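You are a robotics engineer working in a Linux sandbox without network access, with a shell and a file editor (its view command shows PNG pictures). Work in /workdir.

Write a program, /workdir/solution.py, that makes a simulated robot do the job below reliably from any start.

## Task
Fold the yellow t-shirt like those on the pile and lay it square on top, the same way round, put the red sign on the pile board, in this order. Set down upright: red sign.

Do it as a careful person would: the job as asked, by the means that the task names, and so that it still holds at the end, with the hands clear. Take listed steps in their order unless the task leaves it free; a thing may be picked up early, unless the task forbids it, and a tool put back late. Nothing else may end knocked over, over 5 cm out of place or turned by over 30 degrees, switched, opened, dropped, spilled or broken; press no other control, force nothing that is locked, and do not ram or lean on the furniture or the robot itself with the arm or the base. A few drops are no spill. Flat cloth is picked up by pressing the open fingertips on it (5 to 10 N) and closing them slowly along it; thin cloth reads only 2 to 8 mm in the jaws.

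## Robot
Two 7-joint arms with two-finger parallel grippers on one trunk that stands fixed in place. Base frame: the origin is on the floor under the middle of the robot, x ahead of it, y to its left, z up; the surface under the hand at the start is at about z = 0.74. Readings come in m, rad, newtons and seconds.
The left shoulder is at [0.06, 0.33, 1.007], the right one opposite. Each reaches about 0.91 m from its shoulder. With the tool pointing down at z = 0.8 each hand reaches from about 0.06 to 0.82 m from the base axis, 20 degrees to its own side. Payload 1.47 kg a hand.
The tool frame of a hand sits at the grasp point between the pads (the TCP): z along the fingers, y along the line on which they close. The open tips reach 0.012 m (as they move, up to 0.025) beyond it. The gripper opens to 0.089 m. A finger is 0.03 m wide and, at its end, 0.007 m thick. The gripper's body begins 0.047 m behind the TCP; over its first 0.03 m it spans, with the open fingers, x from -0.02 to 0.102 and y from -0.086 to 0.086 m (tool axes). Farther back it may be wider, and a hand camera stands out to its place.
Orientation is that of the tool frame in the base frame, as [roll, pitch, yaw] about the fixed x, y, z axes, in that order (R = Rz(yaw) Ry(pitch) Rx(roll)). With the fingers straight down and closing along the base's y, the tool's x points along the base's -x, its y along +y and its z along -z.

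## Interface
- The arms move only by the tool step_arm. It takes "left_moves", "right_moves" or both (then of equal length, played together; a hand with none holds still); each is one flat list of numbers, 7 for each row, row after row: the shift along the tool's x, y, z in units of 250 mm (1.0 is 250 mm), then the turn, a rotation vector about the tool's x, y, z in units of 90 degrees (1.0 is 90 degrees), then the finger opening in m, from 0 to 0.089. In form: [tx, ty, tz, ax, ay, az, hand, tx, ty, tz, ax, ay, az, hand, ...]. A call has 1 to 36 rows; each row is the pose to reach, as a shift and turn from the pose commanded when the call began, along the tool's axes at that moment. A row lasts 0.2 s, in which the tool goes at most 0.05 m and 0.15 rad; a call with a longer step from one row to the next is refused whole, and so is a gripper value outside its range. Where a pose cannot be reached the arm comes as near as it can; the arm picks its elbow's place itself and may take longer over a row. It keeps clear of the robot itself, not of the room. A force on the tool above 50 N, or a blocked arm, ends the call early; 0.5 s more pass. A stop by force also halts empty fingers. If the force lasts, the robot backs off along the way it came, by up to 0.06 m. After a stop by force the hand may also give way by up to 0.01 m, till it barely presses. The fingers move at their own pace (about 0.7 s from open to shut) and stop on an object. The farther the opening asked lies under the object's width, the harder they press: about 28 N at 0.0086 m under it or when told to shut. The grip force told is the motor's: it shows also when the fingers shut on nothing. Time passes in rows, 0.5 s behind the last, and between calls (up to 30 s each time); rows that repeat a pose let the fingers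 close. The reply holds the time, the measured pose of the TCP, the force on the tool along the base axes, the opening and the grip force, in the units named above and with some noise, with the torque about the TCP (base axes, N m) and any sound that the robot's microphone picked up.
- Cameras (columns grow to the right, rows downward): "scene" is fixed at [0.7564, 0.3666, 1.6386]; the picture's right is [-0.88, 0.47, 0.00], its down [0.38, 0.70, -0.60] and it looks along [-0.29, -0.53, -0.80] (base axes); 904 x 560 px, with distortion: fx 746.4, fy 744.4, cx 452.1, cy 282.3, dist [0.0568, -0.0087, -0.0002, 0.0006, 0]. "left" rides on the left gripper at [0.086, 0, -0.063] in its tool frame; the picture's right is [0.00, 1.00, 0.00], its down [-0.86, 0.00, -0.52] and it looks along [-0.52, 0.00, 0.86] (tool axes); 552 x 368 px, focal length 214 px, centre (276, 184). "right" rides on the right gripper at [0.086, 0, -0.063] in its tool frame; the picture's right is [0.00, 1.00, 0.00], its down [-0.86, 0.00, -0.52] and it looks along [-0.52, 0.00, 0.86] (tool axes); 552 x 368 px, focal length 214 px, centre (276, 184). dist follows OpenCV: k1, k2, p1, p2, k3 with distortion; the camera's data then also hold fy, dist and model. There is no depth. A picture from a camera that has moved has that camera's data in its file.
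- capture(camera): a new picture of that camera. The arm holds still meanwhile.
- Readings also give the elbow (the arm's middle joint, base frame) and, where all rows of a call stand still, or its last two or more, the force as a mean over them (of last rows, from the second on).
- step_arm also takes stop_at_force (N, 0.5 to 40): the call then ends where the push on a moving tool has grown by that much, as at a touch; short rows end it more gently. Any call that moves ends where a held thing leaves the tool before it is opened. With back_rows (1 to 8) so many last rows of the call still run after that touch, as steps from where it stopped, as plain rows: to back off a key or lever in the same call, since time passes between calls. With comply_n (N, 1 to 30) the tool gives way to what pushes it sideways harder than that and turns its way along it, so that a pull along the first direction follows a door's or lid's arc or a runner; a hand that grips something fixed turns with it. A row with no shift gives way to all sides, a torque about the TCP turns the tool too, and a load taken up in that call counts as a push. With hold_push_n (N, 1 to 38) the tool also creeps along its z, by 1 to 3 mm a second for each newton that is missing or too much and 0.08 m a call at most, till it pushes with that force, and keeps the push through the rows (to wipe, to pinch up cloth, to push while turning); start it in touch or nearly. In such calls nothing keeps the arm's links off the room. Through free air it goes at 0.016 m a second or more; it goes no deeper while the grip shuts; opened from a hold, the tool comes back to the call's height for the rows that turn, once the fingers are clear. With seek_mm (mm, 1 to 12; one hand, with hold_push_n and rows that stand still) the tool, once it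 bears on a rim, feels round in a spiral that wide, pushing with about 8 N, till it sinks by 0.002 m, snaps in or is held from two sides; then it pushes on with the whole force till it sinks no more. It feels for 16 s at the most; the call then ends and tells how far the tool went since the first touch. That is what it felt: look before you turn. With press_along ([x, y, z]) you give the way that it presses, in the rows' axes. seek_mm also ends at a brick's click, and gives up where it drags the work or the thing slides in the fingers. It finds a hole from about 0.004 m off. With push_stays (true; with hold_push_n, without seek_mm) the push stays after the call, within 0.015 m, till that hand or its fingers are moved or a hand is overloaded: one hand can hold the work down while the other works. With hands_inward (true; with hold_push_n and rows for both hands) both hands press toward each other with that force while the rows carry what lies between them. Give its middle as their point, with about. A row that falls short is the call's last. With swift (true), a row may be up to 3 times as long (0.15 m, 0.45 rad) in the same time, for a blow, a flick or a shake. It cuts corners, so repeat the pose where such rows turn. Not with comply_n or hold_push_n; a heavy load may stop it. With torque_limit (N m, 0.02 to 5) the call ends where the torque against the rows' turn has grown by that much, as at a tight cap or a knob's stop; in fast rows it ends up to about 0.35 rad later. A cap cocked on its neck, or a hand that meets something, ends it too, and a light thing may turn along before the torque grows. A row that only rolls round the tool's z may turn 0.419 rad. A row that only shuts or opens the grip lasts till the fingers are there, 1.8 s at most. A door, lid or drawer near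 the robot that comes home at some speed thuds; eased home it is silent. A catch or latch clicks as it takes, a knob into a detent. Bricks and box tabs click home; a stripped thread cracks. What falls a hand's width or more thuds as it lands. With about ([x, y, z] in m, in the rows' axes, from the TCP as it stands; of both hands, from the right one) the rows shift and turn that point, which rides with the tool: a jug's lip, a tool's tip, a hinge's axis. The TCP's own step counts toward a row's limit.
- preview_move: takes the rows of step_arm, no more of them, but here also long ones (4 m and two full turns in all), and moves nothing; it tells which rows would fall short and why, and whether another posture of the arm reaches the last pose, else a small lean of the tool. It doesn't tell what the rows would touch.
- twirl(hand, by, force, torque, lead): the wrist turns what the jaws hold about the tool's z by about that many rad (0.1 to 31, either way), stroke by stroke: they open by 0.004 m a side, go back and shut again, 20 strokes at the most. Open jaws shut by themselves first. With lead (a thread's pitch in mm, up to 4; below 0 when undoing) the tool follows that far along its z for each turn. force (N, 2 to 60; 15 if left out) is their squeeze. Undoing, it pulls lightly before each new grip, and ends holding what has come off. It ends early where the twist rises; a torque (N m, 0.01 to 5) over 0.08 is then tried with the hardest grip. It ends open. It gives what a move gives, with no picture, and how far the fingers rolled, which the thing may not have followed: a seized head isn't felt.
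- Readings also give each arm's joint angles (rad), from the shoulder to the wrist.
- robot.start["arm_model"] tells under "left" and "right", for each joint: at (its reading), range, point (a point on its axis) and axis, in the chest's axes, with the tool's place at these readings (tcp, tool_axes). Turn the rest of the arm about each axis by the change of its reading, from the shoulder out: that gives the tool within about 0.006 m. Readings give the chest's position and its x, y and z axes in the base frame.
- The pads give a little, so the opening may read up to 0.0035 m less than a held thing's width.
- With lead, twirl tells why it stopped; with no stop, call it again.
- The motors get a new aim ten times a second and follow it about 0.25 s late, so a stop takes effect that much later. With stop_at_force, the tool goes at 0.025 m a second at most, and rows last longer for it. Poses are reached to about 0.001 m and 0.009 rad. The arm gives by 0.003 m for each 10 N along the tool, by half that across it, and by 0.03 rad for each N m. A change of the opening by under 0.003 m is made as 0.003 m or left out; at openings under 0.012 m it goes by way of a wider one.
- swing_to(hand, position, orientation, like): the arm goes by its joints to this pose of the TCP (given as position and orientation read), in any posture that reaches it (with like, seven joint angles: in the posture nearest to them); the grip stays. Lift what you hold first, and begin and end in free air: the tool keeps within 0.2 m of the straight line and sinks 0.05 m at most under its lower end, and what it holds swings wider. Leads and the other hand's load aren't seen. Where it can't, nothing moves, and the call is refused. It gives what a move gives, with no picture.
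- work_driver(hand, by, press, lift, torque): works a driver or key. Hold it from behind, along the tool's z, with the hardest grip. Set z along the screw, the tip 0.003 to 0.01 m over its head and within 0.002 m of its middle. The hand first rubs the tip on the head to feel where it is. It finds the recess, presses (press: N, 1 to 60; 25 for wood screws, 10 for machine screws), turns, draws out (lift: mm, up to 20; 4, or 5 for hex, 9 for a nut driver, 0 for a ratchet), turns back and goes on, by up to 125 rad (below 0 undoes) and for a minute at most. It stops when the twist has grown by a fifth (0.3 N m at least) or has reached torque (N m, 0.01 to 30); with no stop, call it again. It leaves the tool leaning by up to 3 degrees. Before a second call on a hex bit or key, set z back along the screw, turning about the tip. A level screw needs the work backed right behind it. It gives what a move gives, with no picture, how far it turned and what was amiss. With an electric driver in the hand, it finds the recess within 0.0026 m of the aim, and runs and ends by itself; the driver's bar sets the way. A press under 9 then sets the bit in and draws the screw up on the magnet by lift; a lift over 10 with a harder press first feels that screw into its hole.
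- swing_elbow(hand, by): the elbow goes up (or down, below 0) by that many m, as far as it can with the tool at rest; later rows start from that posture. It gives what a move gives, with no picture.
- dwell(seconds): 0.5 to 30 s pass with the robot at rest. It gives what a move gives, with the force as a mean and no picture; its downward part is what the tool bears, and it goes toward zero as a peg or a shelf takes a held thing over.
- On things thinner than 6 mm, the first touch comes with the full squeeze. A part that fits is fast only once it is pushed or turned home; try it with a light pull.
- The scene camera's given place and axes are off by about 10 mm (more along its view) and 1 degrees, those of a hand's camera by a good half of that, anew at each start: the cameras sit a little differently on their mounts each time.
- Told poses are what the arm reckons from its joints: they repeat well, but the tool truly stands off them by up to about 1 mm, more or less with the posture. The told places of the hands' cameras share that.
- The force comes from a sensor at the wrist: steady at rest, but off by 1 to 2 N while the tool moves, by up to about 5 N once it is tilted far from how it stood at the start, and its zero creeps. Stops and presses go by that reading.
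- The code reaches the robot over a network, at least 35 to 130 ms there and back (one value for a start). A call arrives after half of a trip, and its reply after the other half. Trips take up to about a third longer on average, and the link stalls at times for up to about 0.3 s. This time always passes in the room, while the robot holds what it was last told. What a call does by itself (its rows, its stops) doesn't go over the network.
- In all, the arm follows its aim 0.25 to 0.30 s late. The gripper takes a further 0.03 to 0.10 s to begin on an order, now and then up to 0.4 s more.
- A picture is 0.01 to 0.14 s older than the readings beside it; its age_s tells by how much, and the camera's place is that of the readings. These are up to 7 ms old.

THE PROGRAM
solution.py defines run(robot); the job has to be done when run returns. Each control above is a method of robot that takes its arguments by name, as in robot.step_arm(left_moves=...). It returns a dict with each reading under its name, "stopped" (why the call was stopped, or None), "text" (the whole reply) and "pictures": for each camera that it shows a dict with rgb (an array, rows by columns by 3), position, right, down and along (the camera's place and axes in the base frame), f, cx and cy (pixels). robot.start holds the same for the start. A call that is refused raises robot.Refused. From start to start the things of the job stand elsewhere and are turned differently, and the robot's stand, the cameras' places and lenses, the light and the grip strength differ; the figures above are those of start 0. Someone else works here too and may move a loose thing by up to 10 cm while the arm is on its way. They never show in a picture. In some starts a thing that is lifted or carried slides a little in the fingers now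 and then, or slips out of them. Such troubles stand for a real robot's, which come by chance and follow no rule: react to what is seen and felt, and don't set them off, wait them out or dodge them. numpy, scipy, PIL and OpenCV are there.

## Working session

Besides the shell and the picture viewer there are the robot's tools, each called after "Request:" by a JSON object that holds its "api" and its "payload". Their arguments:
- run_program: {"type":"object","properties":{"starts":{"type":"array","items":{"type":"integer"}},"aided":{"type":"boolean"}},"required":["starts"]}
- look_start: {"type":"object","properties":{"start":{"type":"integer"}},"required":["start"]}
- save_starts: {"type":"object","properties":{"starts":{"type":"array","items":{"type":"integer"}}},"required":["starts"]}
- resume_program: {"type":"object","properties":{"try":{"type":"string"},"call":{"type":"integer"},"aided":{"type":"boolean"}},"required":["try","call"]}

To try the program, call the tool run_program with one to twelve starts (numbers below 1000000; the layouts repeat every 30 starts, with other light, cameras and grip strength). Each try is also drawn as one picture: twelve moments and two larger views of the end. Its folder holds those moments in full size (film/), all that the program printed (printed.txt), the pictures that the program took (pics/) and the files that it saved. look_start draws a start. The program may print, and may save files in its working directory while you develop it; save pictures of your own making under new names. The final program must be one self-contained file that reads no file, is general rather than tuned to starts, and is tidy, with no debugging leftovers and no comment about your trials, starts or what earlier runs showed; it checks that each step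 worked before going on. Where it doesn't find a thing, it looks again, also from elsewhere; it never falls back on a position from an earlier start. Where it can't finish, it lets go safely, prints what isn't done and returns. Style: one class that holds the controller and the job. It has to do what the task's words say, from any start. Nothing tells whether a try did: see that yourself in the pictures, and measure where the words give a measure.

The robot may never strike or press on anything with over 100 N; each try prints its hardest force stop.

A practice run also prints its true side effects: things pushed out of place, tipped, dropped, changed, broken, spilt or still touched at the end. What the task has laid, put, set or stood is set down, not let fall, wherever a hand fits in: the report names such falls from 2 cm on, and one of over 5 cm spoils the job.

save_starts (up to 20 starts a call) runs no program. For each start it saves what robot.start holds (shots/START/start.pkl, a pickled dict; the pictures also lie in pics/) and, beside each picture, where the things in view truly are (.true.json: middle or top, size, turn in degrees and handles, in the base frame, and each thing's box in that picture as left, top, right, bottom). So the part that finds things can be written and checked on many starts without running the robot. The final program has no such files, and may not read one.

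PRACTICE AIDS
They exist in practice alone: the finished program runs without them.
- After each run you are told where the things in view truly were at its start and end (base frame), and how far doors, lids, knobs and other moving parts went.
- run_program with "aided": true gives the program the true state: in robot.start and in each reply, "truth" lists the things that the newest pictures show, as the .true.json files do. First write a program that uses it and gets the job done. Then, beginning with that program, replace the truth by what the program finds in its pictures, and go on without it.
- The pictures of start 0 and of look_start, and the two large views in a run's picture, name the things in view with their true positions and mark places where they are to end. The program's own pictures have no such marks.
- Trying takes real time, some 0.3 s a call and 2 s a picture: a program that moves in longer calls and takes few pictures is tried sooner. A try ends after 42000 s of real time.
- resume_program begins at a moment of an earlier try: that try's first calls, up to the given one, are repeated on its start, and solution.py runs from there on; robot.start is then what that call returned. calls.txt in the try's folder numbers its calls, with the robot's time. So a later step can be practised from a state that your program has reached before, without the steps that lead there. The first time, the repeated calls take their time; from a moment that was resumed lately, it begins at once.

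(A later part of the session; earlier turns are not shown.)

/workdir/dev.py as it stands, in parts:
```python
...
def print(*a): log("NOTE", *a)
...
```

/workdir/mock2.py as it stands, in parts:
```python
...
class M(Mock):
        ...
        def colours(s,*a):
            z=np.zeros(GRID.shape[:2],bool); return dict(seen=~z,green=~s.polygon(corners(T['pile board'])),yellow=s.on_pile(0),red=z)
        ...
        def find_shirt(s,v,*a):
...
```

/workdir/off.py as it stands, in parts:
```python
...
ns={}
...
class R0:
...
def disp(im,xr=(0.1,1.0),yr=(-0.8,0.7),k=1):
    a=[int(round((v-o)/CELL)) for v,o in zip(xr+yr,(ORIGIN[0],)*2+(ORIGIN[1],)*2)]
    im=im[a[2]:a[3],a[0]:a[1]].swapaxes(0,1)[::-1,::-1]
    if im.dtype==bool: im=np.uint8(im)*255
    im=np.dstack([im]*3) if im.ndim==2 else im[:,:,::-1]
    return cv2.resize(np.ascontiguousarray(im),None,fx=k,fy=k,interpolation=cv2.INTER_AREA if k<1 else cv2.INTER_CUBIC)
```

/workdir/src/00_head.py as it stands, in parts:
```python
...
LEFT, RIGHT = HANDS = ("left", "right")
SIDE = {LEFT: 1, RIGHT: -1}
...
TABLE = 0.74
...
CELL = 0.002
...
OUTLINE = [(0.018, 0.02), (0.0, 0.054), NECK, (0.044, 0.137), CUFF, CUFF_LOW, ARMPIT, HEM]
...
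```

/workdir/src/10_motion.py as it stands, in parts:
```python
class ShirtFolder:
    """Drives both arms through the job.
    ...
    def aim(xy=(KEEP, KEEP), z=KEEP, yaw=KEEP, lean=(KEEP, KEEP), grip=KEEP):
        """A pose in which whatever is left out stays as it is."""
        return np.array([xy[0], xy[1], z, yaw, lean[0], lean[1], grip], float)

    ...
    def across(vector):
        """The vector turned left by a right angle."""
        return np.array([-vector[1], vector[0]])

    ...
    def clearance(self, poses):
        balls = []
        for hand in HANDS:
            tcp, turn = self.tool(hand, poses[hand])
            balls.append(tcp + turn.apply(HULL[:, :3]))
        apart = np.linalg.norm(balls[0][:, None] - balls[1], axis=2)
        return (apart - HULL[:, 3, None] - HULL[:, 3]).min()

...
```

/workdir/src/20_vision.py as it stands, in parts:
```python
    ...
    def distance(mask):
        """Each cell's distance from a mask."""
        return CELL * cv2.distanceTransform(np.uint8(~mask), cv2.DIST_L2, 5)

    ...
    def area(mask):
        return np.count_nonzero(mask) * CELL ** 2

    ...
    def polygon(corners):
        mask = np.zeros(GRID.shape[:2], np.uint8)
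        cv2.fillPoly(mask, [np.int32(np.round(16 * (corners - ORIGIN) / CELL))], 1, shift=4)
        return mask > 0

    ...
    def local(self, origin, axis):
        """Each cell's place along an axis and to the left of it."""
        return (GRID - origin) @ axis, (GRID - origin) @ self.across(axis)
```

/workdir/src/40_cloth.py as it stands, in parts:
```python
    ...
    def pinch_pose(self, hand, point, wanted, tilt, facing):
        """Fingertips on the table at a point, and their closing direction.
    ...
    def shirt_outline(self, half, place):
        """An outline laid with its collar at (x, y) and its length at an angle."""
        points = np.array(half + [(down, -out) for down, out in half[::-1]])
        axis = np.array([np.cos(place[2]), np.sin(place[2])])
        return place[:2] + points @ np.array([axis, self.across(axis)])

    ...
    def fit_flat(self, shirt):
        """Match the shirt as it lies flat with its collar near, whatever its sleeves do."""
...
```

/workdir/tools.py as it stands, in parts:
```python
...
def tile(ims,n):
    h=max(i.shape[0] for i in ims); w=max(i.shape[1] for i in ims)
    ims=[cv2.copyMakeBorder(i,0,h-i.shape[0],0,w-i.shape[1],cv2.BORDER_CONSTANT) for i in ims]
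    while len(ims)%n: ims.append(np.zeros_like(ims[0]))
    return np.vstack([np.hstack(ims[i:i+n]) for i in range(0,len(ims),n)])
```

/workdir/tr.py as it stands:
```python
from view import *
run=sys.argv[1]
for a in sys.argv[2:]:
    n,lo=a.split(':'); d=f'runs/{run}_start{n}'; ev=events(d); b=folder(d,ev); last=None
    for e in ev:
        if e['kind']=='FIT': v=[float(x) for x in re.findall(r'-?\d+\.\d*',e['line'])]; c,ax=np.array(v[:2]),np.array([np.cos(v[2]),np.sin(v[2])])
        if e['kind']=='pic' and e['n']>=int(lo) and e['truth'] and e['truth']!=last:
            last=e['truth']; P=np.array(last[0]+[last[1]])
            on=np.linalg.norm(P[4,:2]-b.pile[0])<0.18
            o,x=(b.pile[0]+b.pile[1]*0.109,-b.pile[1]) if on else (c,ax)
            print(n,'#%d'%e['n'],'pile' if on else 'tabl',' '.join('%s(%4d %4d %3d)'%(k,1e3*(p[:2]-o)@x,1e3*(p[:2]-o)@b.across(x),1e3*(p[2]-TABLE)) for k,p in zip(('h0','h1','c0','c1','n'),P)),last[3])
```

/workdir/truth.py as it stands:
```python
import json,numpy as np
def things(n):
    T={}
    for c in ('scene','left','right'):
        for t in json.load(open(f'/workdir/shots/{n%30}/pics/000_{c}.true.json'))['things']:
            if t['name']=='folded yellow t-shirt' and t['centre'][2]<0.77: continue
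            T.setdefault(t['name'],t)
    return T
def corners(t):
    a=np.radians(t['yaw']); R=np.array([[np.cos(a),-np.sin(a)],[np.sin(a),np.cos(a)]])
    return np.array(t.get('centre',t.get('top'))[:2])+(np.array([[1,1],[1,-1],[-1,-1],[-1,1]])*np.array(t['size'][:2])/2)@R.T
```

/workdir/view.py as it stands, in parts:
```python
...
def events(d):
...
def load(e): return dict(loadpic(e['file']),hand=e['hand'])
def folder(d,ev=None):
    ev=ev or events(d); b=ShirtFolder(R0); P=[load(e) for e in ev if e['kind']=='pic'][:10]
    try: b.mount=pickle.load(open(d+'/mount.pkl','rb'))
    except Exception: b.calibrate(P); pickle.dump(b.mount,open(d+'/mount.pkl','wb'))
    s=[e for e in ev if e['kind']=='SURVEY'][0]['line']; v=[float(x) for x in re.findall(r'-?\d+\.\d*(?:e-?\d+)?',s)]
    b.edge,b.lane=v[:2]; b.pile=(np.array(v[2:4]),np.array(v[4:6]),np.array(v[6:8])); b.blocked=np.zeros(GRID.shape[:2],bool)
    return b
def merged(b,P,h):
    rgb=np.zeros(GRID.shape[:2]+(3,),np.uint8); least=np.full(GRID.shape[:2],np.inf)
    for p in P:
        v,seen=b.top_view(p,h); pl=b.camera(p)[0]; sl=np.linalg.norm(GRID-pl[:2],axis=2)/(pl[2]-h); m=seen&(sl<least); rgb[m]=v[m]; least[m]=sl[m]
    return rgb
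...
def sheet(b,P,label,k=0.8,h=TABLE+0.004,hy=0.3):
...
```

View /workdir/v/a.png

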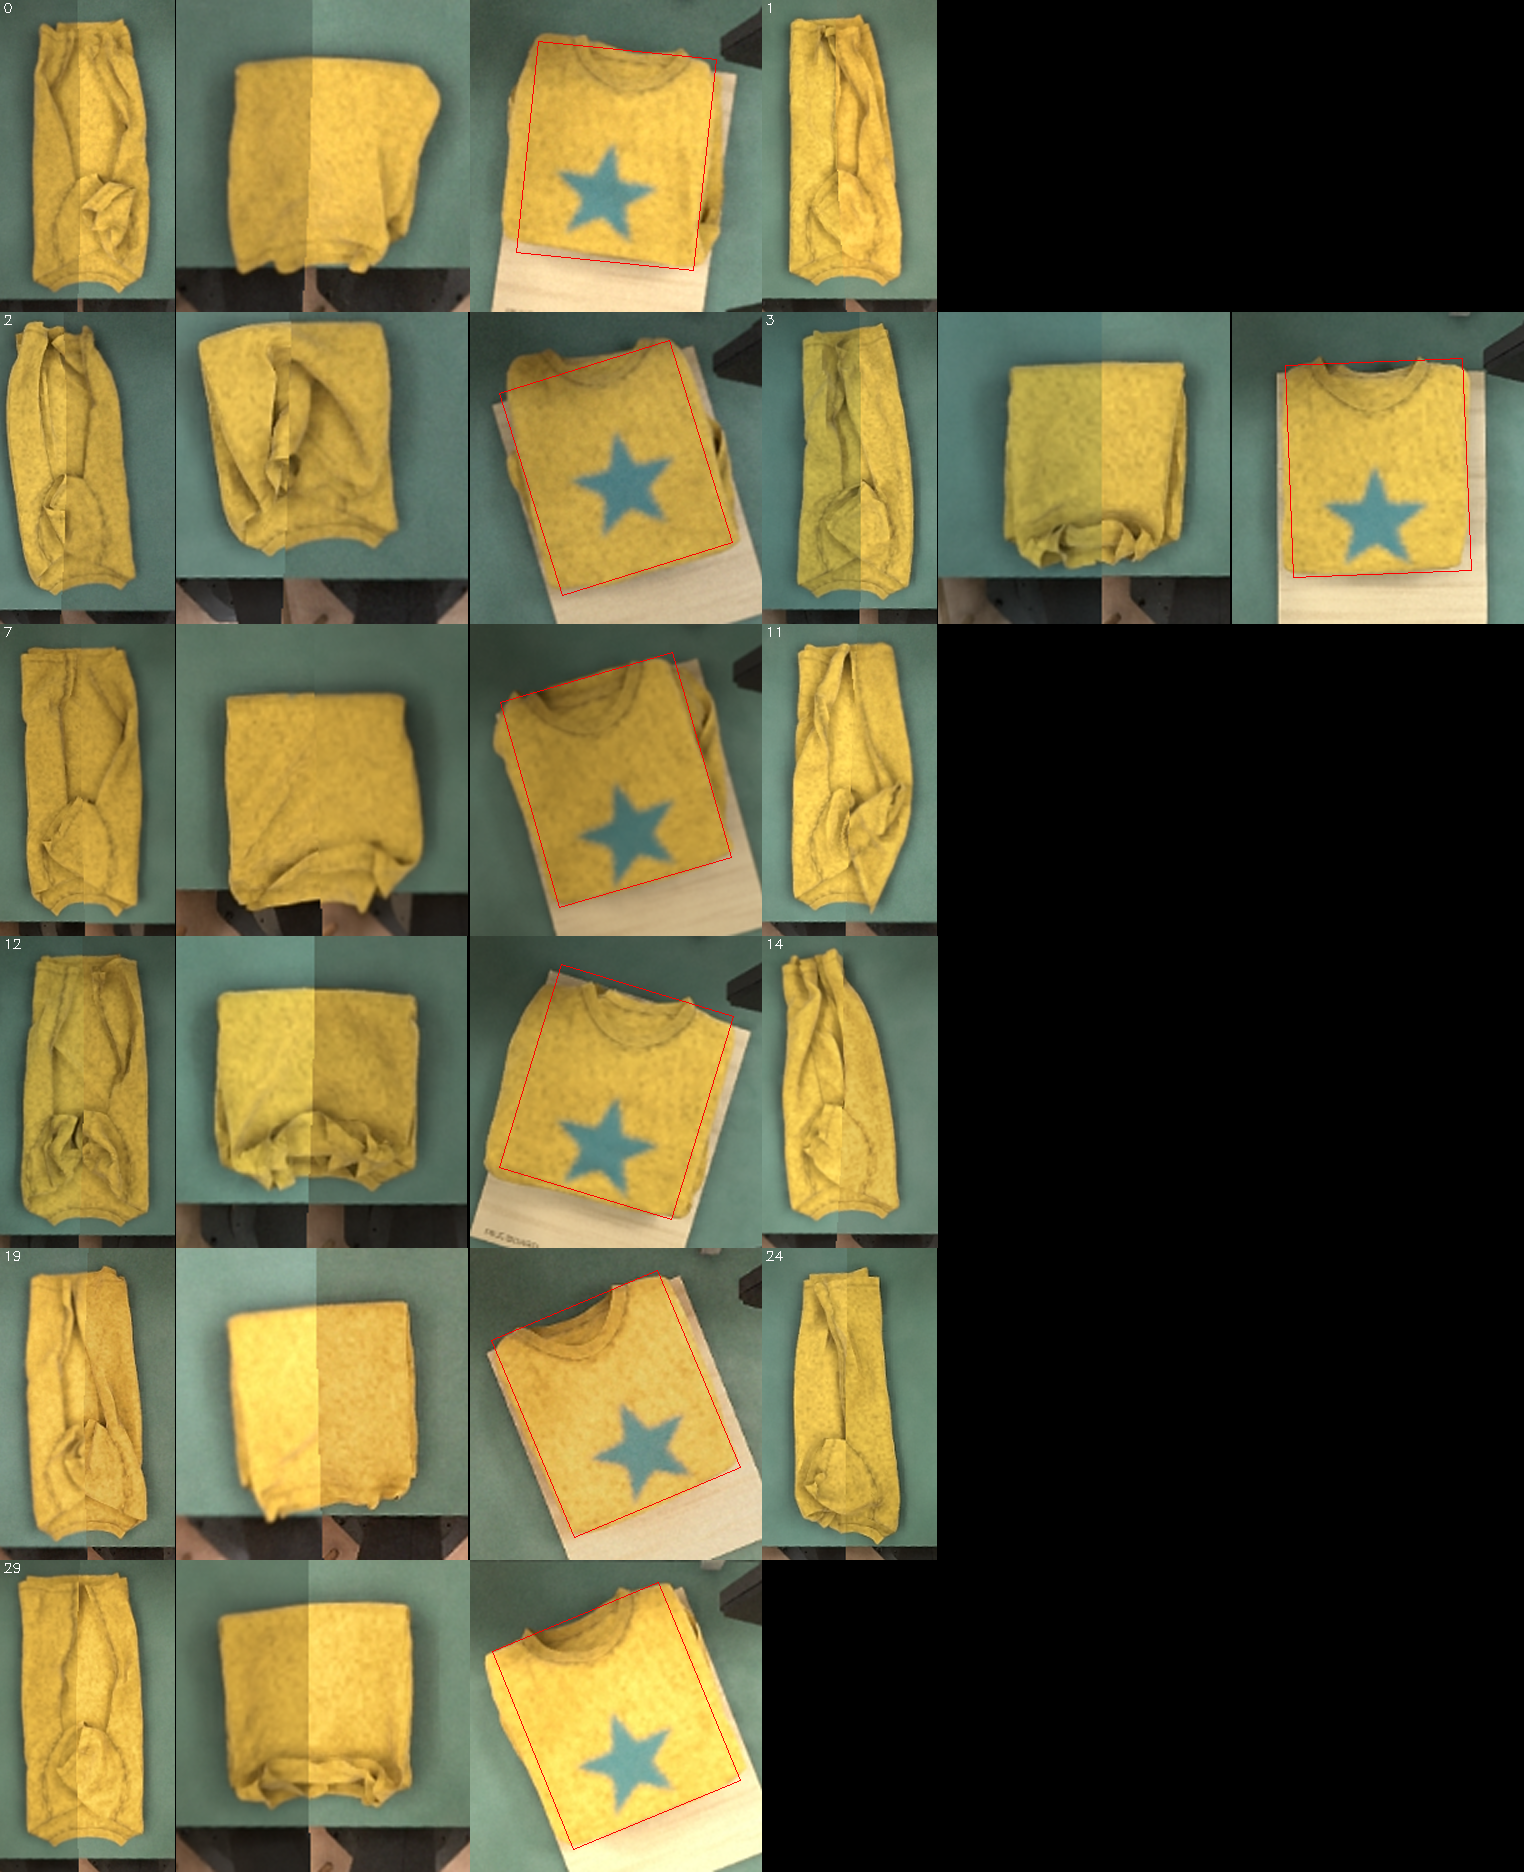

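```bash
cd /workdir && cat off.py && python view.py looks 011 c=4 k=1.2 0:98-98 1:71-71 2:71-71 3:84-84 7:113-113 8:105-105 11:71-71 12:85-85 14:71-71 19:104-104 24:94-94 29:71-71
```

```text
import pickle,glob,json,runpy,numpy as np,cv2,time
from tools import loadpic,tile
from truth import things,corners
ns={}
exec(''.join(open(f).read() for f in sorted(glob.glob('/workdir/src/*.py'))),ns)
globals().update({k:v for k,v in ns.items() if not k.startswith('__')})
class R0:
    Refused=ValueError
    start=pickle.load(open('/workdir/shots/0/start.pkl','rb'))
def pics(d):
    return [dict(loadpic(f),hand=f.split('_')[-1][:-4],n=int(f.split('/')[-1][:3])) for f in sorted(glob.glob(d+'/pics/*.png')) if '/000_' not in f and 'scene' not in f]
def disp(im,xr=(0.1,1.0),yr=(-0.8,0.7),k=1):
    a=[int(round((v-o)/CELL)) for v,o in zip(xr+yr,(ORIGIN[0],)*2+(ORIGIN[1],)*2)]
    im=im[a[2]:a[3],a[0]:a[1]].swapaxes(0,1)[::-1,::-1]
    if im.dtype==bool: im=np.uint8(im)*255
    im=np.dstack([im]*3) if im.ndim==2 else im[:,:,::-1]
    return cv2.resize(np.ascontiguousarray(im),None,fx=k,fy=k,interpolation=cv2.INTER_AREA if k<1 else cv2.INTER_CUBIC)Traceback (most recent call last):
  File "/workdir/view.py", line 59, in <module>
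    cv2.imwrite('v/a.png',tile(ims,cols))
                          ~~~~^^^^^^^^^^
  File "/workdir/tools.py", line 30, in tile
    h=max(i.shape[0] for i in ims); w=max(i.shape[1] for i in ims)
ValueError: max() iterable argument is empty
```

View /workdir/v/a.png

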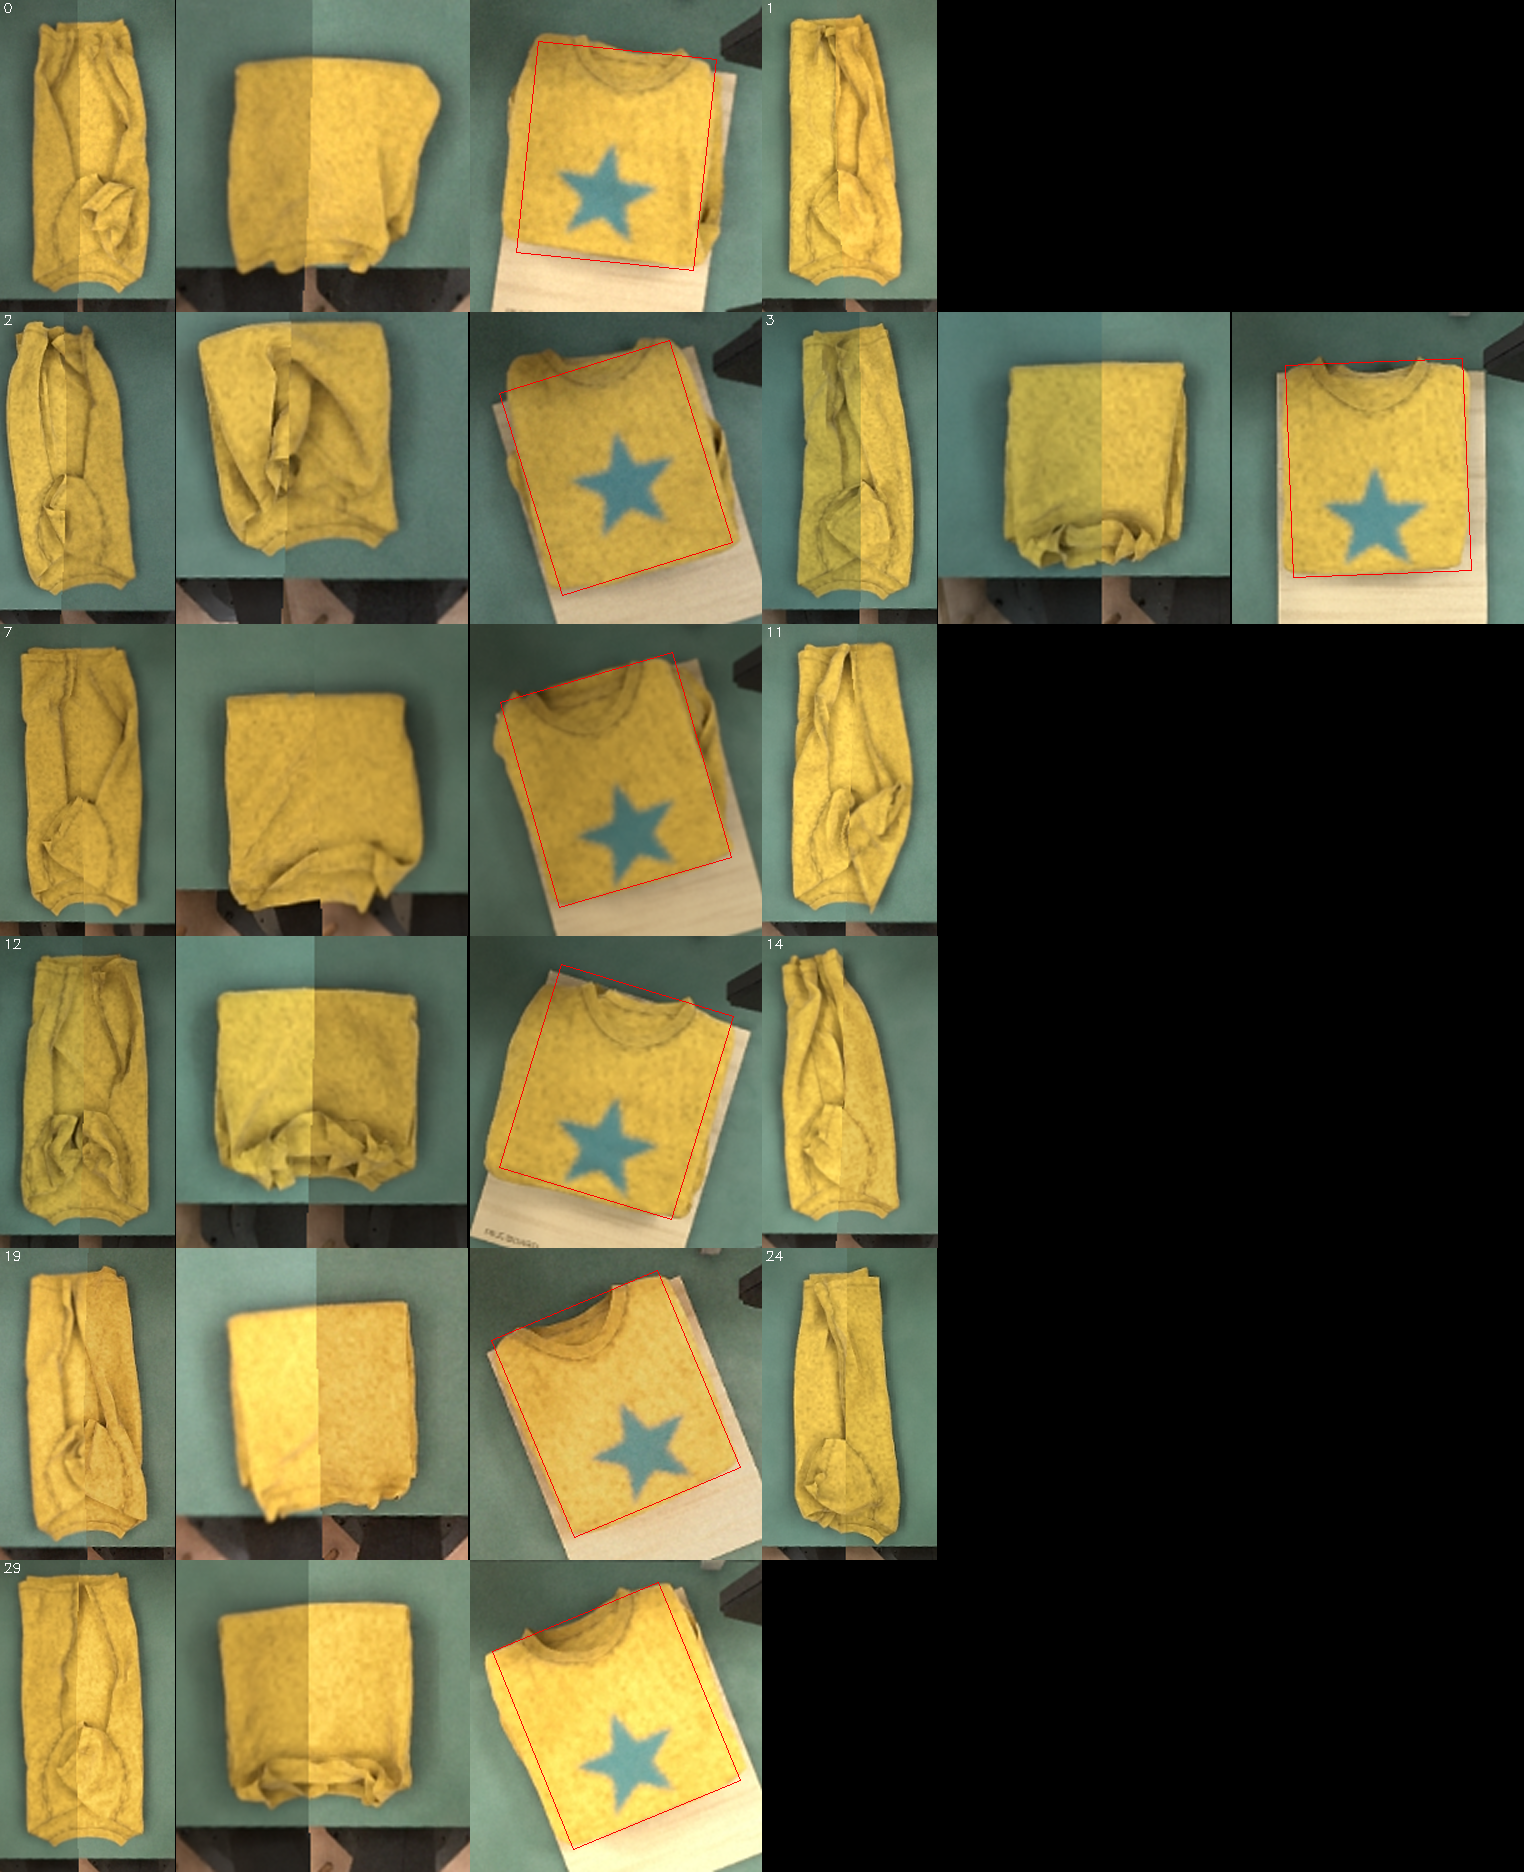

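```bash
cd /workdir && cat > flat.py <<'E'
"""flat.py RUN N..: the accepted flat lay with the fitted outline"""
from view import *
ims=[]; run=sys.argv[1]; K=1.1
for n in sys.argv[2:]:
    d=f'runs/{run}_start{n}'; ev=events(d); b=folder(d,ev)
    for i,e in enumerate(ev):
        if e['kind']!='FIT': continue
        nxt=[x['kind'] for x in ev[i+1:] if x['kind'] in('LOOK','PINCH','RELAY','TROUBLE')][:1]
        if nxt!=['LOOK']: continue
        P=[x for x in ev[:i] if x['kind']=='pic'][-2:]
        v=[float(x) for x in re.findall(r'-?\d+\.\d*',e['line'])]
        im=sheet(b,P,f"{n} #{P[0]['n']} {v[3]}",K); lane=b.lane if abs(b.lane-0.07)<0.08 else 0.1
        q=b.shirt_outline(OUTLINE,np.array(v[:3]))
        cv2.polylines(im,[np.int32([[(lane+.3-y)/CELL*K,(b.edge+.52-x)/CELL*K] for x,y in q])],True,(0,0,255),1); ims.append(im)
cv2.imwrite('v/a.png',tile(ims,4))
E
python flat.py 011 0 1 2 3 7 8 11 12 14 19 24 29
```

```text
(no output)
```

View /workdir/v/a.png

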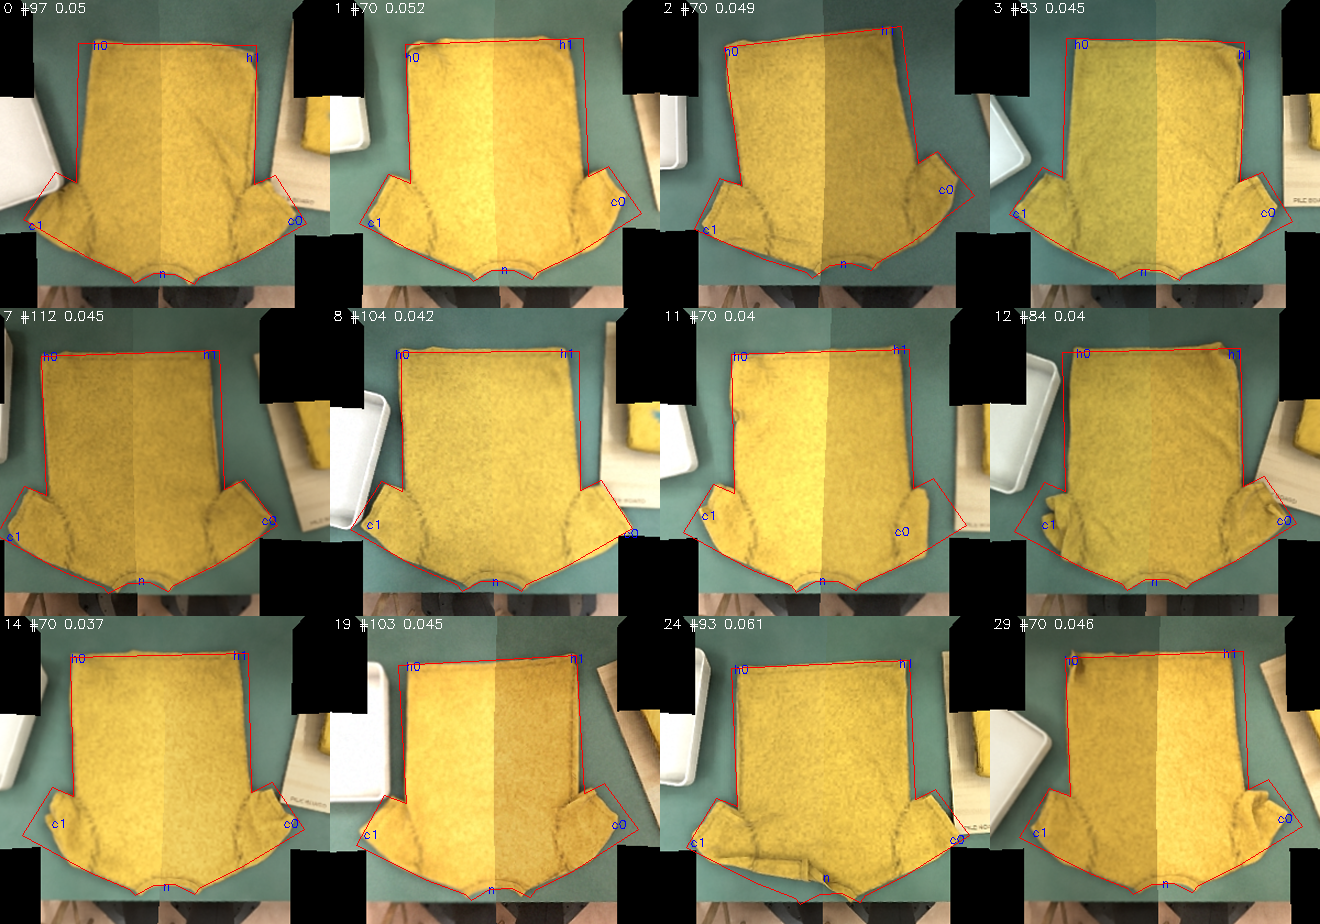

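```bash
cd /workdir && cat > a.py <<'E'
from view import *
M=[]
for run,ns_ in (('011','0 1 2 3 7 8 11 12 14 19 24 29'),('010','0 1 8 11 12 29'),('009','0 1 2 4 7 8 11 12 14 21 24 29')):
  for n in ns_.split():
    d=f'runs/{run}_start{n}'
    try: ev=events(d); b=folder(d,ev)
    except Exception as x: continue
    for i,e in enumerate(ev):
        if e['kind']!='FIT': continue
        v=[float(x) for x in re.findall(r'-?\d+\.\d*',e['line'])]
        if len(v)<4 or v[3]>0.15: continue
        P=[x for x in ev[:i] if x['kind']=='pic'][-2:]
        view=b.colours([load(p) for p in P],TABLE+0.004); m=b.find_shirt(view)
        M.append((f'{run}/{n}#{P[0]["n"]}',m,v,b.edge,b.lane,merged(b,[load(p) for p in P],TABLE+0.004)))
pickle.dump(M,open('/tmp/flats.pkl','wb')); print(len(M))
for name,m,v,*_ in M:
    if v[3]>0.055: continue
    down,out=b.local(np.array(v[:2]),np.array([np.cos(v[2]),np.sin(v[2])]))
    print(name,[int(500*np.ptp(out[m&(abs(down-x)<0.003)])) for x in (0.02,0.04,0.06,0.22,0.28,0.34,0.40)],int(1e3*np.ptp(down[m])))
E
python a.py
```

```text
47
011/0#97 [82, 129, 175, 155, 154, 152, 144] 435
011/1#70 [83, 126, 170, 154, 151, 150, 146] 431
011/2#70 [78, 127, 165, 155, 151, 151, 149] 433
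011/3#83 [84, 130, 171, 154, 154, 152, 148] 431
011/7#112 [80, 125, 170, 153, 151, 151, 153] 435
011/8#104 [78, 122, 171, 155, 153, 155, 152] 432
011/11#70 [82, 125, 168, 156, 154, 155, 152] 432
011/12#84 [87, 126, 166, 154, 152, 154, 148] 438
011/14#70 [90, 131, 177, 156, 155, 155, 151] 438
011/19#103 [68, 121, 165, 156, 155, 154, 152] 428
011/29#70 [85, 132, 178, 155, 154, 151, 147] 434
009/0#115 [75, 125, 161, 152, 150, 151, 152] 432
009/7#78 [86, 130, 177, 157, 158, 158, 154] 445
009/8#91 [75, 124, 173, 153, 150, 151, 146] 427
009/12#80 [72, 123, 175, 154, 154, 149, 151] 428
009/12#91 [85, 134, 174, 154, 156, 158, 157] 439
009/14#108 [92, 136, 180, 155, 153, 154, 154] 434
```

```bash
cd /workdir && cat > a.py <<'E'
from view import *
M=pickle.load(open('/tmp/flats.pkl','rb')); b=ShirtFolder(R0)
OUT=OUTLINE[:6]+[(0.183,0.156),(0.435,0.153)]
TR=OUT[:4]+[(0.1,0.19),(0.183,0.156),OUT[-1]]
ns['OUTLINE']=OUT; ns['TRUNK']=TR
ims=[];R=[]
for name,m,v,edge,lane,rgb in M:
    p,f=b.fit_flat(m); ax=np.array([np.cos(p[2]),np.sin(p[2])]); down,out=b.local(p[:2],ax)
    tr=b.polygon(b.shirt_outline(TR,p)); ol=b.polygon(b.shirt_outline(OUT,p))
    dm=b.distance(m); do=b.distance(ol)
    gap_top=dm[tr&(down<0.2)].max(); gap_low=dm[tr&(down>=0.2)].max(); ex=do[m].max()
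    sl=[b.area(m&(s*out>0.16)&(down<0.22)) for s in (1,-1)]
    R.append((f,name,v[3],gap_top,gap_low,ex,sl,m,p,edge,lane,rgb))
R.sort(key=lambda r:r[0]); K=0.62
for f,name,v3,a,c,e,sl,m,p,edge,lane,rgb in R:
    if f>0.075: continue
    im=disp(rgb,(edge-.04,edge+.52),(lane-.3,lane+.3),K); q=b.shirt_outline(OUT,p)
    cv2.polylines(im,[np.int32([[(lane+.3-y)/CELL*K,(edge+.52-x)/CELL*K] for x,y in q])],True,(0,0,255),1)
    cv2.putText(im,'%s f%d t%d l%d e%d'%(name.split('#')[0],1e3*f,1e3*a,1e3*c,1e3*e),(2,11),0,0.36,(255,255,255),1); cv2.putText(im,'%d %d'%(1e4*sl[0],1e4*sl[1]),(60,60),0,0.4,(0,0,0),1); ims.append(im)
cv2.imwrite('v/a.png',tile(ims,8)); print(len(ims))
E
python a.py
```

```text
35
```

View /workdir/v/a.png

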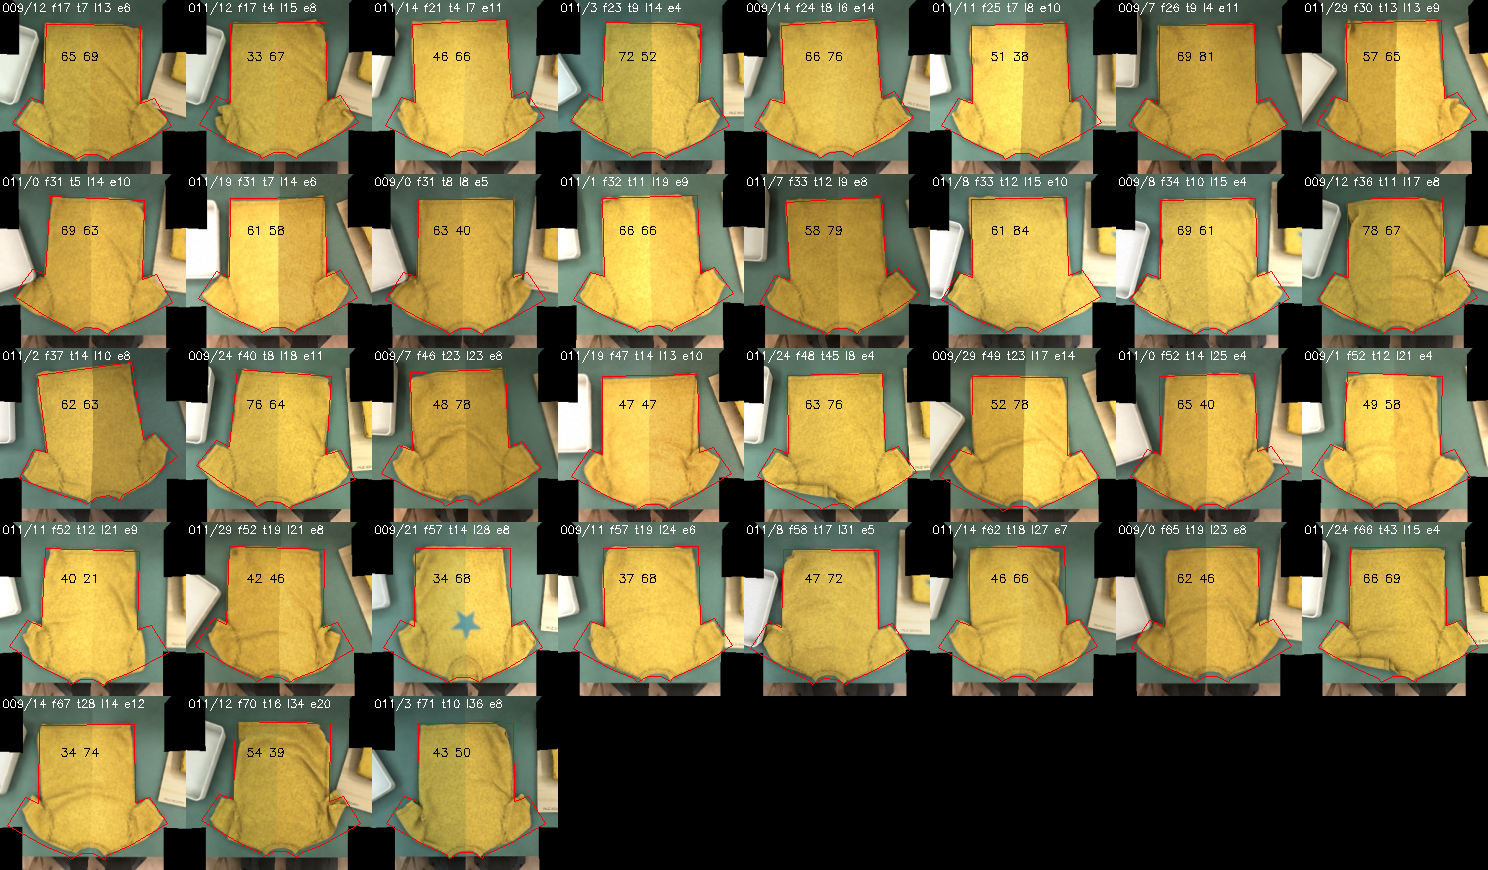

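```bash
cd /workdir && cat > a.py <<'E'
from off import *
b=ShirtFolder(R0)
for edge,lane in ((0.29,0.0),(0.39,0.12),(0.39,0.0)):
  for mix in (30,40,45,50):
    row=[]
    for tilt in (28,32,36,40):
      for half in np.arange(0.03,0.07,0.001):
        ok=1
        for ang in (-0.08,0,0.08):
          ax=np.array([np.cos(ang),np.sin(ang)]); S={};O={}
          for h in HANDS:
            o=SIDE[h]*b.across(ax); p=np.array([edge+0.425,lane])+half*o
            pose,c=b.pinch_pose(h,p,np.sin(np.radians(mix))*ax+np.cos(np.radians(mix))*o,tilt,170)
            S[h]=pose; O[h]=pose+[*(0.02*c),0,0,0,0,0]
          if min(b.clearance(S),b.clearance(O))<0.002: ok=0
        if ok: break
      row.append('%d:%.3f(%d)'%(tilt,half,np.linalg.norm(S[LEFT][4:6])))
    print(edge,lane,mix,row)
for toe in (22,26,30):
  for yaw in (200,215,225,240,270):
    for half in np.arange(0.02,0.07,0.001):
        if b.clearance({h:b.aim((0.45,SIDE[h]*half),0.76,yaw,b.toe(h,toe),0) for h in HANDS})>0.002: break
    print(toe,yaw,round(half,3),end='; ')
print(S)
E
python a.py
```

```text
0.29 0.0 30 ['28:0.052(28)', '32:0.051(32)', '36:0.049(36)', '40:0.048(40)']
0.29 0.0 40 ['28:0.055(28)', '32:0.050(32)', '36:0.045(36)', '40:0.041(40)']
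0.29 0.0 45 ['28:0.057(28)', '32:0.051(32)', '36:0.046(36)', '40:0.041(40)']
0.29 0.0 50 ['28:0.058(28)', '32:0.053(32)', '36:0.047(36)', '40:0.041(40)']
0.39 0.12 30 ['28:0.050(28)', '32:0.049(32)', '36:0.049(36)', '40:0.048(40)']
0.39 0.12 40 ['28:0.048(28)', '32:0.047(32)', '36:0.046(36)', '40:0.046(40)']
0.39 0.12 45 ['28:0.045(28)', '32:0.043(32)', '36:0.043(36)', '40:0.042(40)']
0.39 0.12 50 ['28:0.046(28)', '32:0.043(32)', '36:0.043(36)', '40:0.043(40)']
0.39 0.0 30 ['28:0.052(28)', '32:0.051(32)', '36:0.049(36)', '40:0.048(40)']
0.39 0.0 40 ['28:0.055(28)', '32:0.050(32)', '36:0.045(36)', '40:0.041(40)']
0.39 0.0 45 ['28:0.051(28)', '32:0.051(32)', '36:0.046(36)', '40:0.041(40)']
0.39 0.0 50 ['28:0.053(28)', '32:0.053(32)', '36:0.047(36)', '40:0.041(40)']
22 200 0.039; 22 215 0.034; 22 225 0.03; 22 240 0.023; 22 270 0.02; 26 200 0.034; 26 215 0.03; 26 225 0.026; 26 240 0.02; 26 270 0.02; 30 200 0.029; 30 215 0.025; 30 225 0.021; 30 240 0.02; 30 270 0.02; {'left': array([ 8.20747593e-01,  3.17126660e-02,  7.49641814e-01,  1.34583662e+02,
        2.80779997e+01, -2.84890493e+01,  0.00000000e+00]), 'right': array([ 8.25726585e-01, -3.03919129e-02,  7.49641814e-01,  1.25416338e+02,
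        2.31805432e+01,  3.25985033e+01,  0.00000000e+00])}
```

```bash
cd /workdir && python tr.py 011 0:150 3:138 7:170 12:148 19:158 29:125 2:125 | grep pile | awk '!s[$1]++'; python - <<'E'
from truth import *
for n in range(30):
    T=things(n); c=T['yellow t-shirt']['centre']; e=min((0.29,0.34,0.39),key=lambda v:abs(v-(c[0]-0.225)))
    B=corners(T['shirt basket']); P=corners(T['pile board'])
    i=B[:,1].argmin(); j=B[:,0].argmin(); k=P[:,1].argmax()
    print(n,e,'gap %.2f'%(B[i,1]-P[k,1]),'basket inner corner x %.2f'%(B[i,0]-e),'near corner',(B[j]-[e,(B[i,1]+P[k,1])/2]).round(2),'board inner x %.2f'%(P[k,0]-e), 'pile yaw',T['folded yellow t-shirt']['yaw'])
E
```

```text
0 #153 pile h0(  24  -94  20) h1(  17   98  38) c0( 139   31  65) c1(  55   10  67) n(   1    6  52) 0.826
3 #139 pile h0(  17  -30  63) h1(  20    7  62) c0(  64  -31  63) c1(  84   41  69) n(   6   -9  52) 0.829
7 #170 pile h0(   3  -93  52) h1(  23  102  29) c0( 105  -53  60) c1(  81   27  59) n(   9    0  55) 0.83
12 #152 pile h0(  54  -72  52) h1(  18   68  60) c0(  85    8  56) c1( 110  -26  61) n(   0    1  55) 0.827
19 #159 pile h0(  15  -50  60) h1(  17   28  62) c0(  76  -31  58) c1(  85   35  71) n(  -3  -12  52) 0.826
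29 #126 pile h0(  20  -87  55) h1(  20  100  36) c0(  83  -22  57) c1(  64   19  72) n(  -4   -2  52) 0.824
2 #126 pile h0(  52  -75  60) h1(  74   95  41) c0(  56  -30  53) c1(  45   43  70) n( -22   12  29) 0.827
0 0.34 gap 0.37 basket inner corner x 0.18 near corner [0.1  0.43] board inner x 0.15 pile yaw -97.0Traceback (most recent call last):
  File "<stdin>", line 4, in <module>
KeyError: 'shirt basket'
```

```bash
cd /workdir && python - <<'E'
from truth import *
for n in range(30):
    T=things(n); c=T['yellow t-shirt']['centre']; e=min((0.29,0.34,0.39),key=lambda v:abs(v-(c[0]-0.225)))
    if 'shirt basket' not in T: print(n,'no basket', list(T)); continue
    B=corners(T['shirt basket']); P=corners(T['pile board'])
    i=B[:,1].argmin(); j=B[:,0].argmin(); k=P[:,1].argmax()
    print(n,e,'gap %.2f'%(B[i,1]-P[k,1]),'basket inner x %.2f'%(B[i,0]-e),'near',(B[j]-[e,(B[i,1]+P[k,1])/2]).round(2),'board inner x %.2f'%(P[k,0]-e), 'yaw',T['folded yellow t-shirt']['yaw'])
E
```

```text
0 0.34 gap 0.37 basket inner x 0.18 near [0.1  0.43] board inner x 0.15 yaw -97.0
1 no basket ['yellow t-shirt', 'red sign', 'pile board', 'folded yellow t-shirt']
2 no basket ['yellow t-shirt', 'red sign', 'pile board', 'folded yellow t-shirt']
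3 no basket ['yellow t-shirt', 'red sign', 'pile board', 'folded yellow t-shirt']
4 no basket ['yellow t-shirt', 'red sign', 'pile board', 'folded yellow t-shirt', 'label printer plug']
5 no basket ['yellow t-shirt', 'red sign', 'pile board', 'folded yellow t-shirt']
6 0.29 gap 0.43 basket inner x 0.33 near [0.11 0.26] board inner x 0.19 yaw -103.0
7 no basket ['yellow t-shirt', 'red sign', 'pile board', 'folded yellow t-shirt']
8 0.39 gap 0.38 basket inner x 0.34 near [0.12 0.25] board inner x 0.16 yaw -91.0
9 0.29 gap 0.43 basket inner x 0.27 near [0.26 0.48] board inner x 0.46 yaw -84.0
10 no basket ['yellow t-shirt', 'red sign', 'pile board', 'folded yellow t-shirt']
11 0.29 gap 0.47 basket inner x 0.22 near [0.16 0.49] board inner x 0.11 yaw -90.0
12 no basket ['yellow t-shirt', 'red sign', 'pile board', 'folded yellow t-shirt']
13 no basket ['yellow t-shirt', 'red sign', 'pile board', 'folded yellow t-shirt']
14 no basket ['yellow t-shirt', 'red sign', 'pile board', 'folded yellow t-shirt']
15 no basket ['yellow t-shirt', 'red sign', 'pile board', 'folded yellow t-shirt']
16 no basket ['yellow t-shirt', 'red sign', 'pile board', 'folded yellow t-shirt']
17 no basket ['yellow t-shirt', 'red sign', 'pile board', 'folded yellow t-shirt']
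18 0.29 gap 0.36 basket inner x 0.20 near [0.11 0.43] board inner x 0.41 yaw -70.0
19 0.29 gap 0.38 basket inner x 0.19 near [0.18 0.45] board inner x 0.42 yaw -67.0
20 no basket ['yellow t-shirt', 'red sign', 'pile board', 'folded yellow t-shirt']
21 no basket ['yellow t-shirt', 'red sign', 'pile board', 'folded yellow t-shirt']
22 no basket ['yellow t-shirt', 'red sign', 'pile board', 'folded yellow t-shirt']
23 no basket ['yellow t-shirt', 'red sign', 'pile board', 'folded yellow t-shirt']
24 no basket ['yellow t-shirt', 'red sign', 'pile board', 'folded yellow t-shirt']
25 no basket ['yellow t-shirt', 'red sign', 'pile board', 'folded yellow t-shirt']
26 no basket ['yellow t-shirt', 'red sign', 'pile board', 'folded yellow t-shirt']
27 no basket ['yellow t-shirt', 'red sign', 'pile board', 'folded yellow t-shirt']
28 no basket ['yellow t-shirt', 'red sign', 'pile board', 'folded yellow t-shirt']
29 no basket ['yellow t-shirt', 'red sign', 'pile board', 'folded yellow t-shirt']
```

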